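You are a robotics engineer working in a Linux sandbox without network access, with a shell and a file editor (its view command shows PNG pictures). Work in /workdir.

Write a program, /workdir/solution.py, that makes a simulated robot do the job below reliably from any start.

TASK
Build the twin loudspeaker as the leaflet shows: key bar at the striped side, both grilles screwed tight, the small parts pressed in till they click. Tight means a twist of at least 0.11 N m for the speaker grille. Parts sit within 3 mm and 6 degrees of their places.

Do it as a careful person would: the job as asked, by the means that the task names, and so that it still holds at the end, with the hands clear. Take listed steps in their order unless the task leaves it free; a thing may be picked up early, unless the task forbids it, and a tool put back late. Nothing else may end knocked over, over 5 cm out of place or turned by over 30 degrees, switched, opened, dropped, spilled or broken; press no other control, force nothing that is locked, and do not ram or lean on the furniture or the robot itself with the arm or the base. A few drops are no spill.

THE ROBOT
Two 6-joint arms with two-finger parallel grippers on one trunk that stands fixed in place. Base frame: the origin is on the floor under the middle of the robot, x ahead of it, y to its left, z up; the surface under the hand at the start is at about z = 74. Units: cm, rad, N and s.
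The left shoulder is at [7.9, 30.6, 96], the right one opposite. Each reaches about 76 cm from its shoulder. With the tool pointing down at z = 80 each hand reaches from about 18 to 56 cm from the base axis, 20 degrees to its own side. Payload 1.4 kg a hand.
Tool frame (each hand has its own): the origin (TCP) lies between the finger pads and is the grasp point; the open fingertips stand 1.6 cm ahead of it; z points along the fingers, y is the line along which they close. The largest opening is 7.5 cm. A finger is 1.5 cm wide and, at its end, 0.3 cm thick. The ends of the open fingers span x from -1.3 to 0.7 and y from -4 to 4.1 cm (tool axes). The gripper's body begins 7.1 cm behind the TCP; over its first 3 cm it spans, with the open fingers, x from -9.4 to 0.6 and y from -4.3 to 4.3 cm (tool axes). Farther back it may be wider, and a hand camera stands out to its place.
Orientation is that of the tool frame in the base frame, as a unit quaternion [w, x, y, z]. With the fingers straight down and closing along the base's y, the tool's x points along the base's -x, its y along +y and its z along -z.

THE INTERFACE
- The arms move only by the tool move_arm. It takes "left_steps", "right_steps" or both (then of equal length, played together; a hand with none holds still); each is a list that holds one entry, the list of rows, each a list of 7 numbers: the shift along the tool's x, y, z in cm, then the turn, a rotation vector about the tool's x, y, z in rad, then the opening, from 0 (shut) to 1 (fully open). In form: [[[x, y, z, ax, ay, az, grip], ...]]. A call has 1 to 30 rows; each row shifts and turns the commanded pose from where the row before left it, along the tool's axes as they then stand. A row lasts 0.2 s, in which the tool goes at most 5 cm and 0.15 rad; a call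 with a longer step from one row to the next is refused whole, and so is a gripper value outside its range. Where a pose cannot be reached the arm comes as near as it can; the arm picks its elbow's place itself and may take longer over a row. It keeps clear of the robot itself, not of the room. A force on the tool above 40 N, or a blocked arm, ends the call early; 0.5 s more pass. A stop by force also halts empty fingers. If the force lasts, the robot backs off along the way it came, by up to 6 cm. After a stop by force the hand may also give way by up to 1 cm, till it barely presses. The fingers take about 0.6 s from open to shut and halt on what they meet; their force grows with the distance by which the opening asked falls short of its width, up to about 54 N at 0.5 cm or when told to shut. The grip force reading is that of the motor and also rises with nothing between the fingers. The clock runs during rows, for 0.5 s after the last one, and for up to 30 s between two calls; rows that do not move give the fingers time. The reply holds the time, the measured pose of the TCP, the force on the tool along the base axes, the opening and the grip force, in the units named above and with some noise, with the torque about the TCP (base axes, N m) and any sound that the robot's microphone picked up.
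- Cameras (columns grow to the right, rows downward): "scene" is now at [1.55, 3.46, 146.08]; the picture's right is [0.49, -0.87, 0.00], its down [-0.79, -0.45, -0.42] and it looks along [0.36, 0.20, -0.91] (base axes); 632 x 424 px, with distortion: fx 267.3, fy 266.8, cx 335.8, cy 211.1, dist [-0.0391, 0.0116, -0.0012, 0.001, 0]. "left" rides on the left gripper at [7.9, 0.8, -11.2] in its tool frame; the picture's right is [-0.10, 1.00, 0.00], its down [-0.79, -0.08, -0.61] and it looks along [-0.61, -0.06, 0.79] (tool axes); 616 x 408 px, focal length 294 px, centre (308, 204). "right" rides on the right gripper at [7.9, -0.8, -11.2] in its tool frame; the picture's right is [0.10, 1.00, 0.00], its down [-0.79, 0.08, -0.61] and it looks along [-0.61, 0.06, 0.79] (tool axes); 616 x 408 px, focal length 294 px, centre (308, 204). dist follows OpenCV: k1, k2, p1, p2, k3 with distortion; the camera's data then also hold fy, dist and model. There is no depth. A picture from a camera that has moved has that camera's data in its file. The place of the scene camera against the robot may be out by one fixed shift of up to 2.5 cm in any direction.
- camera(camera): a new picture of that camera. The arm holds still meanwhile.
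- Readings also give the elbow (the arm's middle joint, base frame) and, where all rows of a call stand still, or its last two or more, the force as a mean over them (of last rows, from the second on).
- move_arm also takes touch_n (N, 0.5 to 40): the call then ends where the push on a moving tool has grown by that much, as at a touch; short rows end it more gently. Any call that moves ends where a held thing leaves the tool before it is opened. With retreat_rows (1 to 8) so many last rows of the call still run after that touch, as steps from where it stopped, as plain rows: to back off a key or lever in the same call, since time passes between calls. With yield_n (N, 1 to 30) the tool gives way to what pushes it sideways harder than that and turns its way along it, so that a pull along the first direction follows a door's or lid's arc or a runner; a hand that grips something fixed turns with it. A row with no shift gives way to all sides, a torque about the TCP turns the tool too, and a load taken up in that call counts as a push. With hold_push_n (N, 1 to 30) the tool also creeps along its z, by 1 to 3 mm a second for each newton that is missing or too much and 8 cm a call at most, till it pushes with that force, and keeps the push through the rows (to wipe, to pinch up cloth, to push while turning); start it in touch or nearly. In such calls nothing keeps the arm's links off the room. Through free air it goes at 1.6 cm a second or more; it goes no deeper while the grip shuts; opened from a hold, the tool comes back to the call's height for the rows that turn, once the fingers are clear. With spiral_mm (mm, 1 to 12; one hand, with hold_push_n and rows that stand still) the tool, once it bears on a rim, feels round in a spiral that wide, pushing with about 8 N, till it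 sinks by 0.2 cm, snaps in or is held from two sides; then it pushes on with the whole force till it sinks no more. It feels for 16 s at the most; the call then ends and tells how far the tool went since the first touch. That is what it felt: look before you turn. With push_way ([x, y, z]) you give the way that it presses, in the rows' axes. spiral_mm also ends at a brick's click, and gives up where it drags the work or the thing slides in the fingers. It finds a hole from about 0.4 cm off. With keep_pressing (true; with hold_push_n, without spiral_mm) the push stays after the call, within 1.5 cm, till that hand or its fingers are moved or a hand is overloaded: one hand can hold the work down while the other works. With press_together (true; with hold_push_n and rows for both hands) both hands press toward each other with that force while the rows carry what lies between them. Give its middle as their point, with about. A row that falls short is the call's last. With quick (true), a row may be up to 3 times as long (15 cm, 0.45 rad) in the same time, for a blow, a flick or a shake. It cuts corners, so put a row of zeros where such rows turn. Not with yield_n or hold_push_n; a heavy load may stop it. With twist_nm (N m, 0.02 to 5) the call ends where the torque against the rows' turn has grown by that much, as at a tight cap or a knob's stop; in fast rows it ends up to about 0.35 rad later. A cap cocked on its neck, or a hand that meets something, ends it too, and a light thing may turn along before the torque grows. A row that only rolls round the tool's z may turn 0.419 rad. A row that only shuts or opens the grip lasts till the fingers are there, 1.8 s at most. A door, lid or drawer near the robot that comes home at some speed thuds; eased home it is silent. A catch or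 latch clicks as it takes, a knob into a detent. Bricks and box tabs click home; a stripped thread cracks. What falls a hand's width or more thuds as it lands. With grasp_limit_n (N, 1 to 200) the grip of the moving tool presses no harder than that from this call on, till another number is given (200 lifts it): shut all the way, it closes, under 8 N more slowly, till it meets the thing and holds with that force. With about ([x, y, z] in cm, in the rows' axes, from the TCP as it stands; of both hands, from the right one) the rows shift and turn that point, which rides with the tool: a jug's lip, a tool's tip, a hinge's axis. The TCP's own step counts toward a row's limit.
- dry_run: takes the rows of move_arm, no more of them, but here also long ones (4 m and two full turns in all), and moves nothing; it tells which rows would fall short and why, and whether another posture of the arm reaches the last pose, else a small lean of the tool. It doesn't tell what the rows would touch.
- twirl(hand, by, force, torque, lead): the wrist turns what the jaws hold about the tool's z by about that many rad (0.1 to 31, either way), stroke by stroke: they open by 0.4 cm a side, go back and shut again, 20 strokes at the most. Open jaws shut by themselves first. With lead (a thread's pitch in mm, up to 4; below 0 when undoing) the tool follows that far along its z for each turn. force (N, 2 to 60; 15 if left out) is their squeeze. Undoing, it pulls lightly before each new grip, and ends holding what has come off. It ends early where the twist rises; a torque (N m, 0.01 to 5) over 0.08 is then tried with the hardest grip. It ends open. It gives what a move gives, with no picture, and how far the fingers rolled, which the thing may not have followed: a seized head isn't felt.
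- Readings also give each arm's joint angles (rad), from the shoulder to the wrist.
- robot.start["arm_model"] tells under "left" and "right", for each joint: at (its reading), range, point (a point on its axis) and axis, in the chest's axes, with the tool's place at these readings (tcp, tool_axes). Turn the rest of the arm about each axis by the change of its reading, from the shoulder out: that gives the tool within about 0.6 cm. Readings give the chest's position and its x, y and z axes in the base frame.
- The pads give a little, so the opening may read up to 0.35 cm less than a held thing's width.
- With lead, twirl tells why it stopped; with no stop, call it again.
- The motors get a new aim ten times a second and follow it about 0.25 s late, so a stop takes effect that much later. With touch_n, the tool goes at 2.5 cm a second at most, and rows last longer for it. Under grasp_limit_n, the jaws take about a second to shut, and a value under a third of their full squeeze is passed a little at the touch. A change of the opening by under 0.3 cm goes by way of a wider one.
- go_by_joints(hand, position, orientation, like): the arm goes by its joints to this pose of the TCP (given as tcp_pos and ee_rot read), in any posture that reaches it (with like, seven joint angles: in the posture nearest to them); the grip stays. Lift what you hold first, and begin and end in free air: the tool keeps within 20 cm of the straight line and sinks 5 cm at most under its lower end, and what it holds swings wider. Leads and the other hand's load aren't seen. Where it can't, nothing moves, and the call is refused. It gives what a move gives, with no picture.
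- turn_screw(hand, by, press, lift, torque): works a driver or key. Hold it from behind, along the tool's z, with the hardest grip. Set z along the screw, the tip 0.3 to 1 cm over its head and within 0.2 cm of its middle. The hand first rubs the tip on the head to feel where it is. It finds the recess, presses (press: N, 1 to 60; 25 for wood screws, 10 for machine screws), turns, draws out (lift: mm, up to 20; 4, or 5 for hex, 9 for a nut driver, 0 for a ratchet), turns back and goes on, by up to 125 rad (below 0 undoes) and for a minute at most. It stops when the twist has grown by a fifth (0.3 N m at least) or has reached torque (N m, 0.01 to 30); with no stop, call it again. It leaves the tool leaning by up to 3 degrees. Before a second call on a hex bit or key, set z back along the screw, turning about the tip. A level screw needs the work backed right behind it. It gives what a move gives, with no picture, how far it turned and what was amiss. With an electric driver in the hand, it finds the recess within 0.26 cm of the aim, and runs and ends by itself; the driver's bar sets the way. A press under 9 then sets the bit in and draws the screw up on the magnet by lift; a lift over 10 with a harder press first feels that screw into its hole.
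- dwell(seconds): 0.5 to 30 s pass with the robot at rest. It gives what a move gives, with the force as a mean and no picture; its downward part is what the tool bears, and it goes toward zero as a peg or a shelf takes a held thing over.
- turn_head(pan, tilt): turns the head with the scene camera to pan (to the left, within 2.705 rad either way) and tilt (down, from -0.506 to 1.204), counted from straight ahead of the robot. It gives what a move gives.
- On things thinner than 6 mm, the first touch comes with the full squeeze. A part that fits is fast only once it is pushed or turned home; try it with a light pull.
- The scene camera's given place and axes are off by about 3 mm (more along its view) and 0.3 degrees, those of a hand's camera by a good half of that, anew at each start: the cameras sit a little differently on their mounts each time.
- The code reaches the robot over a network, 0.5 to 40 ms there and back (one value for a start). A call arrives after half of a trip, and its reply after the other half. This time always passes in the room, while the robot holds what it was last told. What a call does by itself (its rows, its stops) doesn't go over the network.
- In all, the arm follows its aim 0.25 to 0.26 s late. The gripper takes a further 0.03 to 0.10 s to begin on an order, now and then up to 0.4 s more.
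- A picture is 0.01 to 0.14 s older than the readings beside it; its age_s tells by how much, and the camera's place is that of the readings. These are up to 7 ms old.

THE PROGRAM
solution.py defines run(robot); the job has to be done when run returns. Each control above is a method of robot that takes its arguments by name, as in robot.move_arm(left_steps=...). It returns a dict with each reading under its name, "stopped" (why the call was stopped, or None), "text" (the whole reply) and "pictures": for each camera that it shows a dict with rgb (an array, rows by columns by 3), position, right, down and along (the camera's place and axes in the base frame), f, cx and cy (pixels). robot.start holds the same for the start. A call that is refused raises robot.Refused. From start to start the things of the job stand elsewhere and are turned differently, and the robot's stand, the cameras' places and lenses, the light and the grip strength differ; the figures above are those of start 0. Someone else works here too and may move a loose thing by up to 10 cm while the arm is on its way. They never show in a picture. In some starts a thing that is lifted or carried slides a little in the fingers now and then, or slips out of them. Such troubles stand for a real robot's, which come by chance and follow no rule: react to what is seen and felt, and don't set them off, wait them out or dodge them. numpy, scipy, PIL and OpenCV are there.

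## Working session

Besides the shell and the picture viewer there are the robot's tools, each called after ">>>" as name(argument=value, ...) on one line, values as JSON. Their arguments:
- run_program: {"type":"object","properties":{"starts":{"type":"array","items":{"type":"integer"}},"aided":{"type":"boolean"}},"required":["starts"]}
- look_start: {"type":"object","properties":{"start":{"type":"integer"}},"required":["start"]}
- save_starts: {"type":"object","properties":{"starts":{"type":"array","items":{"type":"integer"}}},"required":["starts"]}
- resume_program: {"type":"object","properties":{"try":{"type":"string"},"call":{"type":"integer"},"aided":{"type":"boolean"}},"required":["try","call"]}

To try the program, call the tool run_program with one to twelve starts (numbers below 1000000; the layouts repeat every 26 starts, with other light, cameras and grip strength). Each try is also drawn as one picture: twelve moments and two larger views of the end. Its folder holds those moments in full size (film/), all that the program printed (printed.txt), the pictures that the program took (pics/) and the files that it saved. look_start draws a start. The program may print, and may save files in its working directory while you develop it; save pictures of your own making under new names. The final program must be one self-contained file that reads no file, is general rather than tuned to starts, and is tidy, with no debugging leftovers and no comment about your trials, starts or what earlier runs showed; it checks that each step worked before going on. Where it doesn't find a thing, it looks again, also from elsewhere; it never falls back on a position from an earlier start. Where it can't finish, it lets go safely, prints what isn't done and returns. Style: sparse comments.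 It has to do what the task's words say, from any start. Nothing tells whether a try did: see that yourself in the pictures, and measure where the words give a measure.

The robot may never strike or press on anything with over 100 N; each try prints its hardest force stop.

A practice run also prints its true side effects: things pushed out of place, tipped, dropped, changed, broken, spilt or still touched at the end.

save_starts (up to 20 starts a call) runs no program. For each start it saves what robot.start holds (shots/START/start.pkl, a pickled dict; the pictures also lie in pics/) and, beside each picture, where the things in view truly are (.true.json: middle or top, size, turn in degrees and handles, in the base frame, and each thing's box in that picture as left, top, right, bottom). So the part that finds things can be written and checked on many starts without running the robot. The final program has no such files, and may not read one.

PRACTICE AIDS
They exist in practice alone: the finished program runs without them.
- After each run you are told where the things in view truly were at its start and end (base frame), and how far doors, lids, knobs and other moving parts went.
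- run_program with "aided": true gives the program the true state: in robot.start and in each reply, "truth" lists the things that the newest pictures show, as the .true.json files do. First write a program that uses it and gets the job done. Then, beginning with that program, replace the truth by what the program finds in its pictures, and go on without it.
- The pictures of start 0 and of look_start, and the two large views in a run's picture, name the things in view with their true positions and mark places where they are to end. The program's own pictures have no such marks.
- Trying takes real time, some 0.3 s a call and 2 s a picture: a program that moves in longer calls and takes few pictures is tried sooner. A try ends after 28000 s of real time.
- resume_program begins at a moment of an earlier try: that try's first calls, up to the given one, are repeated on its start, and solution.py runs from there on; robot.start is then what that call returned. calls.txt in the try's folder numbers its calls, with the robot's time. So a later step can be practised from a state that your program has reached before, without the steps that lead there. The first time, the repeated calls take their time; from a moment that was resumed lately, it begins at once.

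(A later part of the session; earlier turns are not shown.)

```bash
cd /workdir; cat src/m_job.py; cat dev/t2.py dev/t3.py dev/dbg.py
```

```text
# ---------------------------------------------------------------- the job

FLOOR = 0.57


class Job(Handler):
    plan = ()

    def seats(self):
        """The leaflet's steps, one after the other."""
        case = self.named("case")[0]
        board, baffle = Seat("amplifier", case, (4.8, -1.4, 0.92), 0.76, 0.06), Seat("baffle", case, (0, 0, DECK), 0.6, 0.11)
        out = [Seat("pad", case, (x, 3.8, FLOOR), 0.9, 0.2) for x in (-5, 5)]
        out += [Seat("battery", case, (-4.8, -1.4, FLOOR), 0.8, 0.18), board,
                Seat("radio", board, (*SOCKET, 0.3), 0.53, 0.04, (1.38, 0)), baffle]
        out += [Seat("rivet", baffle, (*p, 0.55 - 1.355), 1.305, 0.06, (1.98, 0)) for p in POSTS]
        out += [Seat("driver", baffle, (*c, 0.5 - 2.31), 0.42, 0.11) for c in COLLARS]
        out += [Seat("grille", baffle, (*c, 0.92), 0.15, 0.1, thread=0.3) for c in COLLARS]
        out += [Seat("tube", baffle, (0, -0.5, 0.5 - 2.8), 2.8, 0.05, (3.4, 1.85)),
                Seat("tweeter", baffle, (0, 3.3, 0.5 - 1.11), 1.11, 0.05, (1.73, 1.85))]
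        return out + [Seat(name, baffle, (KEYS[name], -3.8, 1.4 - 0.82), 0.82, 0.06, (2.15 if name == "knob" else 1.55, 0))
                      for name in ("knob", "yellow", "white", "red")]

    def missing(self, names=KINDS):
        return [name for name in names if name != "leaflet" and len(self.named(name)) < KINDS[name].count]

    def sweep_table(self, names, least):
        """Look where the least has been seen so far, till nothing is missing or that is no longer worth it."""
        reach = np.min([norm(CELLS[:, :2] - shoulder(side)[:2]) for side in SIDES], 0)
        free, eyes = (self.inland(CELLS) > 1) & (reach < 79), []
        for t in self.things:
            if t.name in LARGE:
                Q = t.pose.inv(CELLS)[:, :2]
                free &= ((Q < t.kind.hull.min(0)[:2] - 1) | (Q > t.kind.hull.max(0)[:2] + 1)).any(1)
        cells = CELLS[free]
        apart = norm(cells[:, None] - cells)
        while self.missing(names) and len(eyes) < 24:
            worth = self.unseen[free] * (2 + np.exp(-(apart / 9) ** 2) @ self.unseen[free]) ** 0.5
            if worth.max() < least:
                return
            point = cells[np.argmax(worth - (0.01 * norm(cells - eyes[-1]) if eyes else 0))]
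            say("search", self.missing(names), point, "%.2f" % worth.max())
            view = self.look_at(point, 26, eyes)
            self.unseen[norm(CELLS - point) < 5] *= 0.4
            if view:
                eyes.append(view.cam.p)
                self.scan(view, 42)
                self.inspect()

    def doubt_surplus(self):
        for t in self.things:
            t.sure &= t.parent is not None or t.name in LARGE or len(self.named(t.name)) <= t.kind.count
        self.inspect(17)

    def search(self, names, spot=None, least=0.25):
        """Look in ever more places till none of these kinds is missing."""
        if spot is not None:
            self.unseen = np.maximum(self.unseen, 0.15 + np.exp(-(norm(CELLS - spot) / 11) ** 2))
            self.sweep_table(names, 1.2)
        for pan in (0, 0.55, -0.55):
            if self.missing(names):
                self.survey(pan)
                self.inspect()
        self.doubt_surplus()
        self.sweep_table(names, least)

    def refind(self, thing):
        """Find a large thing again after it has moved."""
        for pan in (0, 0.4, -0.4):
            for arm in self.arms:
                self.park(arm)
            self.robot.turn_head(pan=pan, tilt=1.0)
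            thing.attach(None)
            thing.put(flat(*thing.pose.p[:2], thing.pose.yaw), 5.0, 0.3)
            if self.observe(self.head.view(), thing, 0.35).good:
                thing.stir(0.3, 0.02)
                view = self.look_at(thing.centre, 30, thing=thing)
                if view and self.observe(view, thing).good:
                    break
        thing.astray = False

    def put_away(self, arm):
        """Set down what the hand holds on a free spot."""
        thing, obstacles = arm.held, self.obstacles()
        arm.hold.tool = thing.local.inv
        for R in thing.kind.rests:
            for _, spot, yaw in self.spots(thing, [arm])[:30]:
                for turn in np.arange(6) * PI / 3 if yaw is None else (yaw,):
                    place = self.placing(arm.hold, thing.kind, thing.kind.resting(*spot, rz(turn) @ R), obstacles)
                    if place:
                        return self.set_down(arm, place)
        raise Trouble("no place to put the %s down" % thing.name)

    def recover(self, lost):
        """Get the hands free, and find out where a thing has got to."""
        for arm in self.arms:
            if arm in self.unparked:
                self.rise(arm, 3)
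            if arm.held:
                self.put_away(arm)
        if lost in self.things and lost.parent is not None:
            try:
                return self.locate(lost)
            except Lost as error:
                if error.args[0] is not lost:
                    raise
        if lost is not None and lost.name in LARGE:
            self.refind(lost)
        elif lost in self.things:
            self.forget(lost)
            self.search([lost.name], lost.centre)

    def attempt(self, step, *details):
        lost, failed = [], False
        for _ in range(8):
            try:
                while failed:
                    self.recover(lost[-1] if lost else None)
                    lost = lost[:-1]
                    failed = bool(lost)
                for thing in [t for t in self.things if t.astray and t.parent is None]:
                    self.refind(thing)
                return step(*details)
            except Lost as error:
                print("Looking for the %s again." % error.args[0].name)
                say(traceback.format_exc(-2), self.robot.n)
                lost, failed = lost + [error.args[0]] * (error.args[0] not in lost), True
            except Trouble as error:
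                if "nowhere" in str(error): raise
                print("Trying again: %s." % error)
                say(traceback.format_exc(-2), self.robot.n)
                failed = True
        raise Trouble("a step keeps failing")

    def shift(self, thing, grip, place):
        if grip is None:
            raise Trouble("no way to move the %s" % thing.name)
        say("shift", thing, grip.arm.side, "pitch %.0f" % np.degrees(pitch_of(thing.pose.R @ grip.tool.R)), place.pose.p, "tilt %.0f" % np.degrees(place.pose.tilt))
        self.pick(thing, grip)
        self.set_down(grip.arm, place)

    def bring_case(self):
        case = self.named("case")[0]
        here, inside = case.local, [seat for seat in self.plan if seat.on is case and self.named(seat.name)]
        for cost, pose, blocking in self.bench_spots(case)[:60]:
            case.local = pose
            handy = all(self.accessible(seat, self.obstacles(*self.named(seat.name), *blocking)) for seat in inside)
            case.local = here
            if not handy:
                continue
            if pose is here:
                return
            if self.choose(case, pose, obstacles=self.obstacles(case, *blocking))[1]:
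                say("case to", pose.p, np.degrees(pose.yaw), blocking, "cost %.1f" % cost)
                for thing in blocking:
                    self.shift(thing, *self.staging(thing, None, pose)[1:])
                return self.shift(case, *self.choose(case, pose)[1:])
        raise Trouble("no place for the case")

    def make_room(self, thing):
        """Have another look at a part that can't be gripped and at its neighbours, and move the nearest one away."""
        def neighbours():
            return sorted((t for t in self.things if t.name in SMALL and t.parent is None and norm(t.centre - spot) < 10),
                          key=lambda t: norm(t.centre - spot) - t.kind.radius)

        spot, count = thing.centre, len(neighbours())
        for t in neighbours():
            t.sure = False
        self.inspect(19)
        if len(neighbours()) == count:
            for t in neighbours():
                grip, place = self.staging(t)[1:]
                if grip:
                    return self.shift(t, grip, place)

    def fetch(self, seat):
        """Pick up a part for a seat, by way of other spots if it is far off or lies badly. Tells the hand and the place."""
        for moves in range(4):
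            for again in range(2):
                if all(t.fitted for t in self.named(seat.name)):
                    self.unseen = np.maximum(self.unseen, 0.4 * again)
                    self.search([seat.name])
            loose = [t for t in self.named(seat.name) if not t.fitted]
            loose = [t for t in loose if t.parent is not None] or loose
            if not loose:
                raise Trouble("the %s is nowhere to be seen" % seat.name)
            cost, grip, place, thing = min([(*self.choose(t, seat.pose, seat.short, lean=seat.lean), t) for t in loose], key=lambda p: p[0])
            if cost > 3.5 + moves:
                detour = min([(*self.staging(t, seat), t) for t in loose], key=lambda p: p[0])
                if detour[0] + 1.5 < cost:
                    self.shift(detour[3], *detour[1:3])
                    continue
                if grip is None:
                    self.make_room(thing)
                    continue
            say("fit", thing, grip.arm.side, "pitch %.0f" % np.degrees(pitch_of(thing.pose.R @ grip.tool.R)), "cost %.1f short %.1f" % (cost, place.short))
            local = seat.host.pose.inv @ place.pose
            self.pick(thing, grip)
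            place.pose = seat.host.pose @ local
            return grip.arm, place
        raise Trouble("no way to fit the " + seat.name)

    def fit(self, seat):
        begun = [t for t in self.named(seat.name) if t.parent is seat.host and not t.fitted
                 and (t.turned > 0 if seat.thread else t.clicked or self.in_line(t, 0.6 * seat.depth * bool(seat.press)))]
        if begun:
            arm, thing = None, begun[0]
        else:
            arm, place = self.fetch(seat)
            thing = arm.held
            self.insert(arm, place, seat)
        self.make_fast(arm, thing, seat)
        thing.local = thing.home.shifted(-seat.thread * UP)
        self.belief.reset(thing.at, [0.6 * seat.play, 0.6 * seat.play, 0.03, 0.003, 0.003, 0.6 * seat.play / thing.kind.radius])
        thing.fitted, seat.thing = True, thing

    def get_bearings(self):
        """Find the large things and calibrate the arms on them. Tells whether they stood still meanwhile."""
        for pan in (0, 0.4, -0.4):
            if self.missing(LARGE):
                self.survey(pan)
        if not self.named("case") or not self.named("baffle"):
            return False
        large = [t for t in self.things if t.name in ("case", "baffle", "rack")]
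        x, y = np.mean([t.centre[:2] for t in large], 0)
        self.robot.turn_head(pan=float(np.arctan2(y, x)), tilt=1.0)
        before = self.head.view()
        where, good = self.taken(before, large, 2), all(self.calibrate(arm, 6) for arm in self.arms[::-1])
        for thing in large:
            eyes = []
            while good and thing.kind.period > PI and not thing.sure:
                view = len(eyes) < 5 and self.look_at(thing.centre, 25, eyes, thing)
                good = bool(view)
                if view:
                    eyes.append(view.cam.p)
                    self.see_large(view)
        for arm in self.arms:
            self.park(arm)
        change = cv2.blur(self.head.view().soft - before.soft, (3, 3))[where]
        say("bearings", good, (np.abs(change - np.median(change, 0)).max(1) > 20).sum(), self.robot.n)
        return good and (np.abs(change - np.median(change, 0)).max(1) > 20).sum() < 40

    def get_ready(self):
        for arm in self.arms:
            arm.find_fingers(arm.view(self.robot.start["pictures"][arm.side]))
        blank = self.belief.x.copy(), self.belief.P.copy()
        for _ in range(4):
            self.belief.restart(*blank)
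            if self.get_bearings():
                break
        else:
            raise Trouble("the case and the baffle can't be made out")
        self.inspect()
        self.search(SMALL, least=1.9)
        self.plan = self.seats()

    def build(self):
        self.get_ready()
        self.attempt(self.bring_case)
        for seat in self.plan:
            self.attempt(self.fit, seat)

    def finish(self):
        for arm in self.arms:
            try:
                if arm.held:
                    self.rise(arm, 3)
                    self.put_away(arm)
                self.park(arm)
            except (Trouble, Lost, self.robot.Refused) as error:
                print("The %s hand isn't clear: %s." % (arm.side, error))


def run(robot):
    job = Job(robot)
    try:
        job.build()
    except (Trouble, Lost, robot.Refused) as error:
        print("Stopped: %s." % error)
    job.finish()
    undone = [seat.name for seat in job.plan if seat.thing is None] if job.plan else ["all parts"]
    print("Not fitted: %s." % ", ".join(undone) if undone else "The loudspeaker is built.")
def run(robot):
    robot=Spy(robot);W=Job(robot)
    try:
        W.get_ready();print(W.things)
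        print({k:len(W.named(k))-K.count for k,K in KINDS.items() if len(W.named(k))!=K.count});save(W,'inspected')
        W.attempt(W.bring_case);save(W,'case')
        for seat in W.plan:
            W.attempt(W.fit,seat);save(W,seat.name)
        W.finish();save(W,'end')
    except Exception: traceback.print_exc();save(W,'failed')
    flush()
def run(robot):
    robot=Spy(robot);W=load('/workdir/runs/030_start5/state_495.pkl',robot)
    try:
        seat=W.plan[4]
        arm,place,local=W.fetch(seat);thing=arm.held;host=seat.host
        goal=lambda h:(host.pose@local@thing.local.inv).shifted(h*UP)
        miss=lambda:thing.pose.minus(host.pose@local)
        W.carry(arm,host.pose@local,seat.depth+1.5,host)
        W.move_to(arm,goal(seat.depth+.6))
        for again in range(3):
            arm.settle(goal(seat.depth+.25),[.05,.05,.11],point=thing.local.p,turn=np.array([.022,.022,.012]))
            if again<2: W.look_held(arm,host)
        print('aligned',miss()[:3]*10,np.degrees(miss()[3:]))
        arm.glide(-.09*UP-miss()[:3],thing.local.p)
        print('lowered',miss()[:3]*10,np.degrees(miss()[3:]),arm.force);save(W,'lowered')
        c=arm.clicks
        for f in (3,5,8,12,16):
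            if arm.clicks==c:
                arm.bear(f,thing.local.p);print('bore',f,miss()[:3]*10,np.degrees(miss()[3:]),arm.force,robot.n);arm.view()
        arm.bear(1,thing.local.p);print('eased',miss()[:3]*10,np.degrees(miss()[3:]),arm.force,robot.n)
        W.look_held(arm,host);print('seen',miss()[:3]*10)
    except Exception: traceback.print_exc();save(W,'failed')
    flush()

import pickle,time,traceback,os
np.set_printoptions(precision=2,suppress=True,linewidth=190)
say=print
NAME={'push rivet':'rivet','speaker grille':'grille','speaker driver':'driver','bass tube':'tube','radio module':'radio','amplifier board':'amplifier','tweeter':'tweeter','red button':'red','yellow button':'yellow','white button':'white','damping pad':'pad','battery pack':'battery','speaker case':'case','baffle plate':'baffle','volume knob':'knob'}
class Spy:
    def __init__(s,robot,n=0): s.r=robot;s.n=n;s.start=robot.start;s.Refused=robot.Refused;s.log=[];s.truth=robot.start.get('truth',[]);s.W=None
    def __getattr__(s,k):
        f=getattr(s.r,k)
        def g(**kw):
            flush();s.n+=1;r=f(**kw)
            if 'truth' in r: s.truth=r['truth']
            if k!='camera':
                lines=[l for l in r['text'].split('\n') if l.strip() and not l.startswith(('clock','left_','right_','chest','head pan','truth','stops so far')) and 'joints allow' not in l]
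                if lines: print('  #%d'%s.n,k,' | '.join(lines)[:400])
                s.log.append((s.n,k,{a:b for a,b in kw.items() if 'steps' not in a},{a:b for a,b in r.items() if a not in('pictures','text','truth')}))
            return r
        return g
    def __getstate__(s): return {'n':s.n}
    def __setstate__(s,d): s.__dict__.update(d)
VIEWS=[];AIMS=[]
_view=Arm.view
def _v(self,pic=None):
    flush();v=_view(self,pic);VIEWS.append((self.robot.n,v,self.belief));return v
Arm.view=_v
_play=Arm.play
def _p(self,path,*a,**k):
    flush();ok=_play(self,path,*a,**k);AIMS.append((self.robot.n,self.side,ok,self.aim.copy(),self.q.copy(),self.bias.copy(),self.force.copy(),np.array(self.reply[self.side+'_ft_torque'])));return ok
Arm.play=_p
_rs=Arm.resync
def _r(self,q):
    a=self.q.copy();_rs(self,q);AIMS.append((self.robot.n,self.side,2,self.aim.copy(),self.q.copy(),self.bias.copy(),self.force.copy(),np.array(self.reply[self.side+'_ft_torque'])))
Arm.resync=_r
def flush():
    while VIEWS:
        n,v,B=VIEWS.pop();k=1.5
        pickle.dump(dict(cam=(v.cam.p,v.cam.R),blind=np.packbits(v.blind),rgb=cv2.imencode('.png',v.rgb)[1],f=v.f,c=v.c,dist=v.dist,side=getattr(v.owner,'side','head'),
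            things=[(t.name,t.pose.p,t.pose.R,t.sure,t.fitted,isinstance(t.parent,Arm)) for t in B.things]),open('v%04d.pkl'%n,'wb'))
        im=cv2.resize((255*(v.rgb/255.)**.75).astype(np.uint8),None,fx=k,fy=k,interpolation=cv2.INTER_CUBIC)
        for t in B.things:
            if t.name=='leaflet' or norm(t.centre-v.cam.p)>42: continue
            for u in v.outline(t.shape,t.pose,[(o.shape,o.pose,-.012) for o in B.things if o is not t and o.name in('case','baffle') and norm(o.centre-t.centre)<25])[1][::2]:
                cv2.circle(im,tuple(np.rint(((u+.5)*k-.5)*8).astype(int)),5,(255,0,255) if t.sure else (255,140,0),-1,cv2.LINE_AA,3)
        im=im[:450][::-1,::-1].copy();cv2.putText(im,str(n),(5,20),0,.7,(255,255,0),2)
        cv2.imwrite('o%04d.jpg'%n,im[...,::-1],[1,88])
def compare(W,truth,names=None):
    out=[]
    for t in truth:
        n=NAME.get(t['name'],t['name']);c=[u for u in W.things if u.name==n]
        if names and n not in names: continue
        if not c: out.append(n+' none');continue
        def mid(u): H=u.kind.hull;return u.pose((H.min(0)+H.max(0))/2)
        u=min(c,key=lambda u:norm(mid(u)-t['centre']));per=u.kind.period
        out.append('%s %s%s'%(n[:4],np.round((mid(u)-t['centre'])*10).astype(int),' %.0f'%np.degrees(wrap(u.pose.yaw-np.radians(t['yaw']),per)) if per else ''))
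    return '; '.join(out)
import io
class Pk(pickle.Pickler):
    def persistent_id(s,o):
        if isinstance(o,Spy): return ('robot',)
        if isinstance(o,Kind): return ('kind',[k for k in KINDS if KINDS[k] is o][0])
        if isinstance(o,Shape): return ('seated',) if o is SEATED_BAFFLE else ('shape',[k for k in KINDS if KINDS[k].shape is o][0])
        if isinstance(o,type) and o.__name__ in globals() and globals()[o.__name__] is o and o.__module__ not in('scipy.spatial.transform._rotation',): return ('class',o.__name__)
        if isinstance(o,dict) and 'pictures' in o: return ('reply',{k:v for k,v in o.items() if k not in('pictures','truth')})
def load(path,robot):
    class Up(pickle.Unpickler):
        def persistent_load(s,p):
            return robot if p[0]=='robot' else KINDS[p[1]] if p[0]=='kind' else SEATED_BAFFLE if p[0]=='seated' else KINDS[p[1]].shape if p[0]=='shape' else globals()[p[1]] if p[0]=='class' else p[1]
    robot.n=int(path.split('_')[-1][:-4]);W=Up(open(path,'rb')).load()
    for a in W.arms: a.__dict__.setdefault('adrift',False);a.__dict__.setdefault('hold',None);a.__dict__.setdefault('clicks',0);a.__dict__.setdefault('drag',np.zeros(6))
    W.__dict__.setdefault('failed_grips',[])
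    for t in W.things:
        for k,v in dict(lead=0.,home=t.local,turned=0.,twists=[]).items(): t.__dict__.setdefault(k,v)
    for t in W.things: t.__dict__.setdefault('clicked',False);t.__dict__.setdefault('astray',False)
    W.__dict__.setdefault('unseen',np.full(len(CELLS),.2));W.arms[0].body,W.arms[0].room=body_points('left');W.arms[1].body,W.arms[1].room=body_points('right')
    return W
def save(W,tag):
    flush();r=W.robot
    pickle.dump(AIMS,open('aims.pkl','wb'));Pk(open('state_%d.pkl'%r.n,'wb')).dump(W);print('== state',tag,'after call',r.n,'real %.0f s, cpu %.0f'%(time.time()-T0,time.process_time()))
T0=time.time()
```

```bash
cd /workdir; cat src/a_geom.py src/b_track.py src/c_hand.py
```

```text
import numpy as np
import cv2
from scipy import ndimage
from scipy.optimize import least_squares, linear_sum_assignment
from scipy.spatial.transform import Rotation

PI = np.pi
SIDES = {"left": -1, "right": 1}
DOWN = np.diag([-1.0, 1.0, -1.0])
UP = np.array([0.0, 0.0, 1.0])
TABLE = 74.0


# ---------------------------------------------------------------- geometry

def rx(a):
    c, s = np.cos(a), np.sin(a)
    return np.array([[1, 0, 0], [0, c, -s], [0, s, c]])


def ry(a):
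    c, s = np.cos(a), np.sin(a)
    return np.array([[c, 0, s], [0, 1, 0], [-s, 0, c]])


def rz(a):
    c, s = np.cos(a), np.sin(a)
    return np.array([[c, -s, 0], [s, c, 0], [0, 0, 1]])


def rotm(v):
    return cv2.Rodrigues(np.asarray(v, float))[0]


def rotv(R):
    return Rotation.from_matrix(R).as_rotvec()


def wrap(a, period=2 * PI):
    return (a + period / 2) % period - period / 2


def norm(v, axis=-1):
    return np.linalg.norm(v, axis=axis)


def unit(v):
    v = np.asarray(v, float)
    return v / np.maximum(norm(v), 1e-9)[..., None]


def skew(v):
    return np.array([[0, -v[2], v[1]], [v[2], 0, -v[0]], [-v[1], v[0], 0]])


class Pose:
    def __init__(self, p=(0, 0, 0), R=None):
        self.p = np.array(p, float)
        self.R = np.eye(3) if R is None else np.array(R, float)

    def __matmul__(self, o):
        return Pose(self.p + self.R @ o.p, self.R @ o.R)

    def __call__(self, pts):
        return np.asarray(pts, float) @ self.R.T + self.p

    @property
    def inv(self):
        return Pose(-self.R.T @ self.p, self.R.T)

    @property
    def yaw(self):
        return np.arctan2(self.R[1, 0] - self.R[0, 1], self.R[0, 0] + self.R[1, 1])

    @property
    def tilt(self):
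        return np.arccos(np.clip(self.R[2, 2], -1, 1))

    def shifted(self, d):
        return Pose(self.p + d, self.R)

    def nudged(self, x):
        """Shift by x[:3] and turn by x[3:] about its own origin, both in the parent's axes."""
        return Pose(self.p + x[:3], rotm(x[3:]) @ self.R)

    def minus(self, o):
        return np.r_[self.p - o.p, rotv(self.R @ o.R.T)]


def flat(x, y, yaw=0.0, z=TABLE):
    return Pose([x, y, z], rz(yaw))


# ---------------------------------------------------------------- kinematics

Q_LO = np.array([-2.583, -1.536, 0.035, -1.536, 0.035, -2.059])
Q_HI = np.array([3.019, 2.059, 3.054, 1.536, 3.107, 2.059])
WRIST_TCP = np.array([4.4, 0.0, 16.63])
UPPER, FORE, BEND = 26.4, np.hypot(6, 24.5), np.arctan2(6, 24.5)


def shoulder(side):
    return np.array([6.0, -30.0 * SIDES[side], 96.0])


def chain(side, q):
    """Joint points, joint axes and the tool's pose."""
    s = SIDES[side]
    A = rz(s * q[0])
    p1 = shoulder(side)
    p2 = p1 + 2 * A[:, 0]
    p3 = p2 + UPPER * (A @ ry(q[1]))[:, 2]
    p4 = p3 + A @ ry(q[1] + q[2]) @ [-6, 0, 24.5]
    B = A @ ry(q[1] + q[2] + q[3])
    w = p4 + 7.4 * B[:, 2]
    R = B @ rx(s * (q[4] - PI / 2)) @ rz(s * q[5])
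    axes = [s * UP, A[:, 1], A[:, 1], A[:, 1], s * B[:, 0], s * R[:, 2]]
    return np.array([p1, p2, p3, p4, w, w]), np.array(axes), Pose(w + R @ WRIST_TCP, R)


def fk(side, q):
    return chain(side, q)[2]


def jacobian(side, q):
    pts, axes, tool = chain(side, q)
    return np.vstack([np.cross(axes, tool.p - pts).T, axes.T])


def ik(side, pose):
    s = SIDES[side]
    w = pose.p - pose.R @ WRIST_TCP - shoulder(side)
    a = np.arctan2(w[1], w[0])
    M = rz(-a) @ pose.R
    pitch = np.arctan2(M[0, 2], M[2, 2]) % (2 * PI)
    r, z = np.hypot(w[0], w[1]) - 2 - 7.4 * np.sin(pitch), w[2] - 7.4 * np.cos(pitch)
    c = (r * r + z * z - UPPER ** 2 - FORE ** 2) / (2 * UPPER * FORE)
    if abs(c) > 1:
        return None
    e = np.arccos(c)
    q2 = np.arctan2(r, z) - np.arctan2(FORE * np.sin(e), UPPER + FORE * c)
    return np.array([s * a, q2, e + BEND, pitch - q2 - e - BEND,
                     PI / 2 + s * np.arcsin(np.clip(-M[1, 2], -1, 1)), s * np.arctan2(M[1, 0], M[1, 1])])


def cam_mount(side):
    s = SIDES[side]
    along = unit([-0.609, 0.06 * s, 0.791])
    right = np.array([0.0975 * s, 0.995, 0.0])
    right = unit(right - along * (along @ right))
    return Pose([7.92, -0.75 * s, -11.22], np.c_[right, np.cross(along, right), along])


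# ---------------------------------------------------------------- shapes and edge tracking

ANY, LIGHT, DARK, TEAL, RED, BLUE, GREEN, YELLOW, GREY, ORANGE = range(10)
CUES = unit([(0, 0, 0), (1, 1, 1), (-1, -1, -1), (-1, 0.35, 0.65), (1, -0.6, -0.4), (-0.7, -0.3, 1),
             (-0.8, 1, -0.2), (0.6, 0.4, -1), (1, -0.5, -0.5), (0.7, -0.1, -0.7)])


def circle(x, y, r, z, n=16):
    a = np.arange(n) * 2 * PI / n
    return np.c_[x + r * np.cos(a), y + r * np.sin(a), np.full(n, z)]


class Shape:
    """Solids that hide things and sampled edges, in a part's own frame.

    Seen from above, an edge has the part's material on its left. Its cues tell how that side differs
    from the other: one for when both faces at the edge show, one for when it is an outline."""

    def __init__(self, gap=0.25):
        self.gap = gap
        self.boxes, self.drums, self.cones, self.lumps = [], [], [], []
        self.E = np.zeros((0, 11))
        self.pen(1).paint(None)

    def paint(self, colour):
        self.colour = colour
        return self

    def lump(self, P):
        if self.colour:
            self.lumps.append((np.array(P, float), self.colour))
        return self

    def pen(self, weight, crease=ANY, outline=None, under=False, rounded=0.0):
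        self.ink = [weight, crease, crease if outline is None else outline, -1 if under else 1, rounded]
        return self

    def add(self, P, T):
        self.E = np.r_[self.E, np.c_[P, T, np.tile(self.ink, (len(P), 1))]]
        return self

    def line(self, a, b, trim=0.06):
        a, b = np.array(a, float), np.array(b, float)
        d, t = norm(b - a) - 2 * trim, unit(b - a)
        n = max(1, int(round(d / self.gap)))
        return self.add(a + t * (trim + (np.arange(n)[:, None] + 0.5) * d / n), np.tile(t, (n, 1)))

    def rect(self, x, y, hx, hy, z, trim=0.06, hole=False):
        xy = [(x - hx, y - hy), (x + hx, y - hy), (x + hx, y + hy), (x - hx, y + hy)][::-1 if hole else 1]
        for a, b in zip(xy, xy[1:] + xy[:1]):
            self.line([*a, z], [*b, z], trim)
        return self

    def uprights(self, x, y, hx, hy, z0, z1):
        for a, b in ((1, 1), (1, -1), (-1, 1), (-1, -1)):
            self.line([x + a * hx, y + b * hy, z0], [x + a * hx, y + b * hy, z1])
        return self

    def ring(self, x, y, r, z, hole=False):
        n = max(12, int(round(2 * PI * r / self.gap)))
        a = (np.arange(n) + 0.5) * 2 * PI / n
        return self.add(np.c_[x + r * np.cos(a), y + r * np.sin(a), np.full(n, z)],
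                        np.c_[-np.sin(a), np.cos(a), np.zeros(n)] * (-1 if hole else 1))

    def flank(self, x, y, r0, z0, r1, z1):
        self.cones.append((x, y, r0, z0, r1, z1, self.ink))
        return self

    def box(self, x, y, hx, hy, z0, z1, holes=()):
        self.boxes.append((np.array([x - hx, y - hy, z0]), np.array([x + hx, y + hy, z1]), holes))
        return self.lump([(x + a, y + b, z) for a in (-hx, hx) for b in (-hy, hy) for z in (z0, z1)])

    def drum(self, x, y, r, z0, z1, bore=0.0):
        self.drums.append((x, y, r, z0, z1, bore))
        return self.lump(np.r_[circle(x, y, r, z0), circle(x, y, r, z1)])

    def turned(self, r, z0, z1, side, top=LIGHT, rounded=0.0):
        """A cylinder about the z axis with its edges."""
        self.drum(0, 0, r - 0.1 * rounded, z0, z1 - 0.3 * rounded)
        self.pen(1, top, top if side == ANY else side, rounded=rounded).ring(0, 0, r, z1)
        weight = 0.5 if side == ANY else 1
        return self.pen(weight, ANY, side, True).ring(0, 0, r, z0).pen(weight, side).flank(0, 0, r, z0, r, z1 - rounded)

    def block(self, hx, hy, z0, z1, side, rounded=0.0):
        cut, trim = 0.3 * rounded, rounded + 0.06
        self.box(0, 0, hx - cut, hy - cut, z0 + cut, z1 - cut)
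        self.pen(1, LIGHT, LIGHT if side == ANY else side, rounded=rounded).rect(0, 0, hx, hy, z1, trim)
        return self.pen(0.5 if side == ANY else 1, ANY, side, True, rounded).rect(0, 0, hx, hy, z0, trim)

    def distance(self, P):
        """How far each point is from the nearest solid; below zero inside it."""
        out = np.full(len(P), np.inf)
        for lo, hi, _ in self.boxes:
            d = np.maximum(lo - P, P - hi)
            out = np.minimum(out, norm(np.maximum(d, 0)) + np.minimum(d.max(1), 0))
        for x, y, r, z0, z1, bore in self.drums:
            s = np.hypot(P[:, 0] - x, P[:, 1] - y)
            a, b = np.maximum(s - r, bore - s if bore else -r), np.maximum(z0 - P[:, 2], P[:, 2] - z1)
            out = np.minimum(out, np.hypot(np.maximum(a, 0), np.maximum(b, 0)) + np.minimum(np.maximum(a, b), 0))
        return out

    def edges(self, eye):
        """Points, tangents, weights and cues of all samples, with the outlines of round bodies seen from eye."""
        rows = [self.E]
        for x, y, r0, z0, r1, z1, ink in self.cones:
            d = np.hypot(eye[0] - x, eye[1] - y)
            c = (r0 * (z1 - z0) + (r1 - r0) * (eye[2] - z0)) / max(d * (z1 - z0), 1e-6)
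            if abs(c) < 0.95:
                n = max(2, int(round(np.hypot(z1 - z0, r1 - r0) / self.gap)))
                u = ((np.arange(n) + 0.5) / n)[:, None]
                for s in (1, -1):
                    a = np.arctan2(eye[1] - y, eye[0] - x) + s * np.arccos(c)
                    lo = np.array([x + r0 * np.cos(a), y + r0 * np.sin(a), z0])
                    hi = np.array([x + r1 * np.cos(a), y + r1 * np.sin(a), z1])
                    rows.append(np.c_[lo + u * (hi - lo), np.tile([*(s * unit(hi - lo)), *ink], (n, 1))])
        E = np.concatenate(rows)
        P, T = E[:, :3], E[:, 3:6]
        above = np.where((eye[2] > P[:, 2]) | (T[:, 2] != 0), 1, -1)
        out = np.cross(T, UP)
        crease = ((out * (eye - P)).sum(1) > 0.3) & (above == E[:, 9])
        corner, graze = out + E[:, 9:10] * UP, unit(np.cross(T, eye - P))
        bulge = np.where(crease[:, None], corner * 0.707, graze * np.sign((graze * corner).sum(1))[:, None])
        return (P + E[:, 10:] * (bulge - corner), T * above[:, None], E[:, 6] * np.where(crease & (E[:, 10] > 0.06), 0.3, 1),
                np.where(crease, E[:, 7], E[:, 8]).astype(int))

    def hides(self, P, eye, grow=-0.012):
        """Which of the points P lie behind a solid, seen from eye."""
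        D = eye - P
        D = np.where(np.abs(D) < 1e-9, 1e-9, D)
        out = np.zeros(len(P), bool)

        def inside(t, x, y, r):
            return np.hypot(P[:, 0] + t * D[:, 0] - x, P[:, 1] + t * D[:, 1] - y) < r

        for lo, hi, holes in self.boxes:
            a, b = (lo - grow - P) / D, (hi + grow - P) / D
            t0, t1 = np.maximum(np.minimum(a, b).max(1), 0), np.minimum(np.maximum(a, b).min(1), 1)
            hit = t0 < t1
            for x, y, r in holes:
                hit &= ~(inside(t0, x, y, r - grow) & inside(t1, x, y, r - grow))
            out |= hit
        dd = D[:, 0] ** 2 + D[:, 1] ** 2
        for x, y, r, z0, z1, bore in self.drums:
            ox, oy = P[:, 0] - x, P[:, 1] - y
            mid = -(ox * D[:, 0] + oy * D[:, 1]) / dd
            half = np.sqrt(np.maximum(mid ** 2 - (ox ** 2 + oy ** 2 - (r + grow) ** 2) / dd, 0))
            a, b = (z0 - grow - P[:, 2]) / D[:, 2], (z1 + grow - P[:, 2]) / D[:, 2]
            t0 = np.maximum(np.maximum(mid - half, np.minimum(a, b)), 0)
            t1 = np.minimum(np.minimum(mid + half, np.maximum(a, b)), 1)
            hit = t0 < t1
            if bore:
                hit &= ~(inside(t0, x, y, bore - grow) & inside(t1, x, y, bore - grow))
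            out |= hit
        return out


class View:
    """A picture, its lens, and the camera's pose as far as it is known."""

    def __init__(self, pic):
        self.rgb = np.ascontiguousarray(pic["rgb"])
        self.h, self.w = self.rgb.shape[:2]
        self.f = np.array([pic["f"], pic.get("fy", pic["f"])], float)
        self.c = np.array([pic["cx"], pic["cy"]], float) - 0.5
        self.dist = np.array(pic["dist"], float) if "dist" in pic else None
        U, _, V = np.linalg.svd(np.c_[pic["right"], pic["down"], pic["along"]])
        self.told = Pose(pic["position"], U @ V)
        self.cam = self.told
        self.blind = np.zeros((self.h, self.w), bool)
        self.soft = cv2.GaussianBlur(self.rgb.astype(np.float32), (0, 0), 0.6)
        self.tone = 110 * np.log(1 + self.soft / 40)
        self.slope = self.owner = self.errors = self.colours = None

    def lens(self, Q):
        x = Q[..., :2] / np.maximum(Q[..., 2:], 0.5)
        if self.dist is not None:
            k1, k2, p1, p2, k3 = self.dist
            r = np.minimum((x ** 2).sum(-1), 3.0)
            a, b = x[..., 0], x[..., 1]
            g = 1 + r * (k1 + r * (k2 + r * k3))
            x = np.stack([a * g + 2 * p1 * a * b + p2 * (r + 2 * a * a),
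                          b * g + p1 * (r + 2 * b * b) + 2 * p2 * a * b], -1)
        return x * self.f + self.c

    def project(self, P):
        return self.lens(self.cam.inv(P))

    def ray(self, uv):
        x = (np.asarray(uv, float) - self.c) / self.f
        one = np.ones(x.shape[:-1] + (1,))
        y = x
        for _ in range(0 if self.dist is None else 6):
            y = y + x - (self.lens(np.concatenate([y, one], -1)) - self.c) / self.f
        return np.concatenate([y, one], -1) @ self.cam.R.T

    def at_height(self, uv, z):
        d = self.ray(uv)
        return self.cam.p + d * ((z - self.cam.p[2]) / np.minimum(d[..., 2:], -1e-3))

    def clear(self, uv, border=3):
        u, v = uv[..., 0], uv[..., 1]
        ok = (u > border) & (u < self.w - 1 - border) & (v > border) & (v < self.h - 1 - border)
        return ok & ~self.blind[np.clip(np.rint(v), 0, self.h - 1).astype(int),
                                np.clip(np.rint(u), 0, self.w - 1).astype(int)]

    def sample(self, uv, img=None):
        uv = np.asarray(uv, np.float32)
        flat_uv = uv.reshape(-1, 2)
        pad = np.zeros((-len(flat_uv) % 512, 2), np.float32)
        grid = np.r_[flat_uv, pad].reshape(-1, 512, 2)
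        img = self.tone if img is None else img
        out = cv2.remap(img, grid, None, cv2.INTER_LINEAR, borderMode=cv2.BORDER_REPLICATE)
        return out.reshape(-1, *img.shape[2:])[:len(flat_uv)].reshape(*uv.shape[:-1], *img.shape[2:])

    def outline(self, shape, pose, others=()):
        """The visible edge samples of a shape: points, pixels, inward pixel normals, weights and cues."""
        eye = pose.inv(self.cam.p)
        P, T, W, C = shape.edges(eye)
        Q = self.cam.inv(pose(P))
        uv = self.lens(Q)
        k = np.flatnonzero(self.clear(uv) & (Q[:, 2] > 3))
        k = k[~shape.hides(P[k], eye)]
        for other, at, grow in others:
            k = k[~other.hides(at.inv(pose(P[k])), at.inv(self.cam.p), grow)]
        t = (self.project(pose(P[k] + 0.01 * T[k])) - uv[k]) * 100 * shape.gap
        return P[k], uv[k], unit(t)[:, ::-1] * [1, -1], W[k] * np.minimum(norm(t) / 3, 1), C[k]

    def snap(self, uv, n, cue, reach):
        """Offset to the likeliest edge near each sample, and its strength."""
        s = np.arange(-reach - 1, reach + 1.25, 0.5)
        t = n[:, ::-1] * [1, -1]
        pts = uv[:, None, None] + s[None, :, None, None] * n[:, None, None] \
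            + np.array([-1.0, 0, 1.0])[None, None, :, None] * t[:, None, None]
        prof = self.sample(pts, self.soft).mean(2)
        step = (prof[:, 2:] - prof[:, :-2]) / np.sqrt(3)
        gain = 110 / (40 + prof[:, 1:-1])

        def strength(step):
            return np.where(cue[:, None] == ANY, norm(step), (step * CUES[cue][:, None]).sum(2))

        g = strength(step * gain)
        ok = self.clear(pts[:, 1:-1, 1], 1)
        mid = g[:, 1:-1]
        peak = (mid >= g[:, :-2]) & (mid > g[:, 2:]) & (mid > 0) & ok[:, :-2] & ok[:, 2:]
        score = peak * mid / (np.abs(mid) + 8) * np.exp(-0.7 * (s[2:-2] / reach) ** 2)
        i, j = np.arange(len(uv)), score.argmax(1) + 1
        found, g = score.max(1) > 0, strength(step * gain[i, j][:, None])
        j = np.clip(j - 1 + np.argmax([g[i, j - 1], g[i, j], g[i, j + 1]], 0), 1, g.shape[1] - 2)
        a, b, c = g[i, j - 1], g[i, j], g[i, j + 1]
        return found * (s[j + 1] + np.clip(0.25 * (a - c) / np.minimum(a - 2 * b + c, -1e-6), -0.5, 0.5)), b * found

    def shift_scores(self, uv, n, w, cue, reach):
        """How well the samples lie on edges, for every picture shift up to reach."""
        r = int(min(reach, 79))
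        if self.slope is None:
            self.slope = [np.pad(cv2.Sobel(self.tone, cv2.CV_32F, i, 1 - i, scale=0.125 / 3 ** 0.5)
                                 * ~self.blind[..., None], ((80, 80), (80, 80), (0, 0))) for i in (1, 0)]
        px = np.rint(uv).astype(int) + 80
        lo, hi = px.min(0) - r, px.max(0) + r + 1
        gx, gy = (g[lo[1]:hi[1], lo[0]:hi[0]] for g in self.slope)
        way = np.rint(np.arctan2(n[:, 1], n[:, 0]) / (PI / 8)).astype(int) % np.where(cue == ANY, 8, 16)
        total = np.zeros((2 * r + 1, 2 * r + 1), np.float32)
        for c in set(cue):
            ax, ay = (gx, gy) if c == ANY else (g @ CUES[c].astype(np.float32) for g in (gx, gy))
            for k in set(way[cue == c]):
                co, si = float(np.cos(k * PI / 8)), float(np.sin(k * PI / 8))
                across, along = ax * co + ay * si, ay * co - ax * si
                g = (across ** 2 - along ** 2).sum(2) if c == ANY else across * np.abs(across) - along ** 2
                g = np.maximum(g, 0)
                g = cv2.GaussianBlur(g / (g + 6), (0, 0), 0.8)
                pick = (cue == c) & (way == k)
                for (u, v), wk in zip(px[pick] - lo, w[pick]):
                    total += wk * g[v - r:v + r + 1, u - r:u + r + 1]
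        return total / max(w.sum(), 1e-6)


class Fit:
    def __init__(self, pose, info, match, count):
        self.pose, self.info, self.match, self.count = pose, info, match, count

    def __repr__(self):
        return "match %.2f of %d" % (self.match, self.count)


def prior_info(sigma):
    return np.diag(1 / np.asarray(sigma, float) ** 2)


def track(view, shape, start, info, others=(), reaches=(5, 3, 2, 1.5, 1.5), mean=None):
    """Refine a shape's pose in a view; info is the prior's information about mean."""
    pose, mean = start, mean or start
    H, match, total = np.zeros((6, 6)), 0.0, 0.0
    for reach in reaches:
        P, uv, n, w, cue = view.outline(shape, pose, others)
        if len(P) < 6:
            return Fit(pose, np.zeros((6, 6)), 0.0, 0)
        d, g = view.snap(uv, n, cue, reach)
        goal = ((uv + d[:, None] * n) * n).sum(1)
        sure = g * g / (g * g + 25)
        X = pose(P)
        dn = np.stack([((view.project(X + e * 0.01) - uv) * n).sum(1) * 100 for e in np.eye(3)], 1)
        J = np.c_[dn, np.cross(X - pose.p, dn)]
        scale = min(1.0, 60 / w.sum()) / 0.5 ** 2
        for width in (reach, 0.7 * reach, 0.5 * reach):
            r = goal - (view.project(pose(P)) * n).sum(1)
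            k = scale * w * sure / (1 + (r / max(width, 0.6)) ** 2) ** 2
            H = J.T @ (J * k[:, None])
            pose = pose.nudged(np.linalg.solve(H + info, J.T @ (k * r) + info @ mean.minus(pose)))
        r = goal - (view.project(pose(P)) * n).sum(1)
        total = w.sum()
        match = (w * g * g / (g * g + 4) * np.exp(-(r / 0.9) ** 2)).sum() / total
    return Fit(pose, H, match, total)


def seek(view, shape, start, info, reach, others=(), nudges=np.zeros((1, 6)), reaches=(5, 4, 3, 2, 1.5, 1.5), tries=3):
    """Like track, after a coarse search over picture shifts for each of the nudged poses."""
    found = []
    for nudge in nudges:
        pose = start.nudged(nudge)
        P, uv, n, w, cue = view.outline(shape, pose, others)
        if len(P) < 6:
            continue
        k = slice(None, None, max(1, len(P) // 300))
        score = view.shift_scores(uv[k], n[k], w[k], cue[k], reach)
        peaks = np.argwhere(score == ndimage.maximum_filter(score, 5))
        for v, u in peaks[np.argsort(-score[tuple(peaks.T)])[:tries]]:
            found.append((score[v, u], pose, pose(P).mean(0), np.array([u, v]) - len(score) // 2))
    best = Fit(start, np.zeros((6, 6)), 0.0, 0)
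    for _, pose, mid, shift in sorted(found, key=lambda f: -f[0])[:tries]:
        at = view.project(mid)
        G = np.stack([(view.project(mid + e * 0.01) - at) * 100 for e in np.eye(3)], 1)
        J = np.c_[G, -G @ skew(mid - pose.p)]
        pose = pose.nudged(np.linalg.solve(J.T @ J + info, J.T @ shift))
        fit = track(view, shape, pose, info, others, reaches, start)
        if fit.match > best.match:
            best = fit
    return best


# ---------------------------------------------------------------- the hand

OPEN = 7.5
TIP = 1.58


def finger_shape(width):
    """The outlines of both fingers as their own camera sees them."""
    S = Shape(0.14).pen(1, DARK)
    outer = [(0.593, 0.31, 1.4), (0.593, 0.782, -1.2), (0.593, 2.041, -4.2)]
    inner = [(-4.483, 0.189, -3), (-2.554, 0.088, -0.6), (-1.704, 0.046, 0.4), (-0.777, 0.013, 1.2)]
    for s in (1, -1):
        for line in (outer, inner, [(0.593, 0.24, 1.503), (0.593, 0.02, 1.503)]):
            P = ((np.array(line) + [0, width / 2, 0]) * [1, s, 1])[::-s]
            for a, b in zip(P, P[1:]):
                S.line(a, b, 0.01)
    return S


def gripper_mask(view, mount, width):
    """The pixels of a hand camera that its own gripper covers."""
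    mask = np.zeros((view.h, view.w), np.uint8)
    mask[284:] = 1
    tip = [(0.6, 0, 1.5), (0.6, 0.28, 1.5), (-0.4, 0, 1.55), (-0.4, 0.28, 1.55)]
    mid = [(0.6, 0.1, -1.2), (0.6, 0.78, -1.2), (-1.68, 0.05, 0.4), (-3.05, 0.12, -1.2)]
    root = [(0.6, 2.3, -4.8), (0.6, 2.65, -5.5), (0.6, 2.65, -7), (0.6, 0.3, -5.5), (-6.6, 0.3, -5.5)]
    for s in (1, -1):
        for part in (tip + mid, mid + root):
            pts = (np.array(part) + [0, width / 2, 0]) * [1, s, 1]
            cv2.fillConvexPoly(mask, cv2.convexHull(np.rint(view.lens(mount.inv(pts))).astype(np.int32)), 1)
    return cv2.dilate(mask, np.ones((3, 3), np.uint8)) > 0


def finger_surface():
    pts = []
    for i, z in enumerate(np.r_[np.arange(TIP, -3, -0.22), -3.3, -3.8, -4.3, -4.8, -5.4, -6]):
        back = np.interp(z, [-7, -5.5, 0.4, 1.2, TIP], [-7.2, -6.6, -1.7, -0.8, -0.45])
        thick = np.interp(z, [-5.5, -1.2, TIP], [2.6, 0.78, 0.28])
        xs = np.linspace(back, 0.6, 2 if i % 3 else int(min(2.5 + (0.6 - back) / 0.8, 6)))
        pts += [(x, thick, z) for x in xs] + [(x, 0, z) for x in (back, 0.6)]
    return np.array(pts)


FINGER = finger_surface()


def finger_points(width):
    one = FINGER + [0, width / 2, 0]
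    return np.r_[one, one * [1, -1, 1]]


def body_points(side):
    """Points of the gripper's body, wrist and camera, and how much room each needs around it."""
    body = [(x, y, -7.1) for x in (-9.4, -7, -4.5, -2, 0.7) for y in (-5.5, -3.3, -1.1, 1.1, 3.3, 5.5)]
    body += [(x, y, -10.2) for x in (-9.4, 0.7) for y in (-5.5, 0, 5.5)]
    wrist = [(-4.4, 0, z) for z in (-14, -18, -22, -26)]
    lens = cam_mount(side)([(x, y, z) for x in (-1.2, 1.2) for y in (-1.2, 1.2) for z in (-2.4, 0)])
    return np.r_[body, wrist, lens, [(2, 0, -13), (5, 0, -12.6)]], np.r_[[0.5] * 36, [5] * 4, [0.1] * 8, 1.2, 1.2]
```

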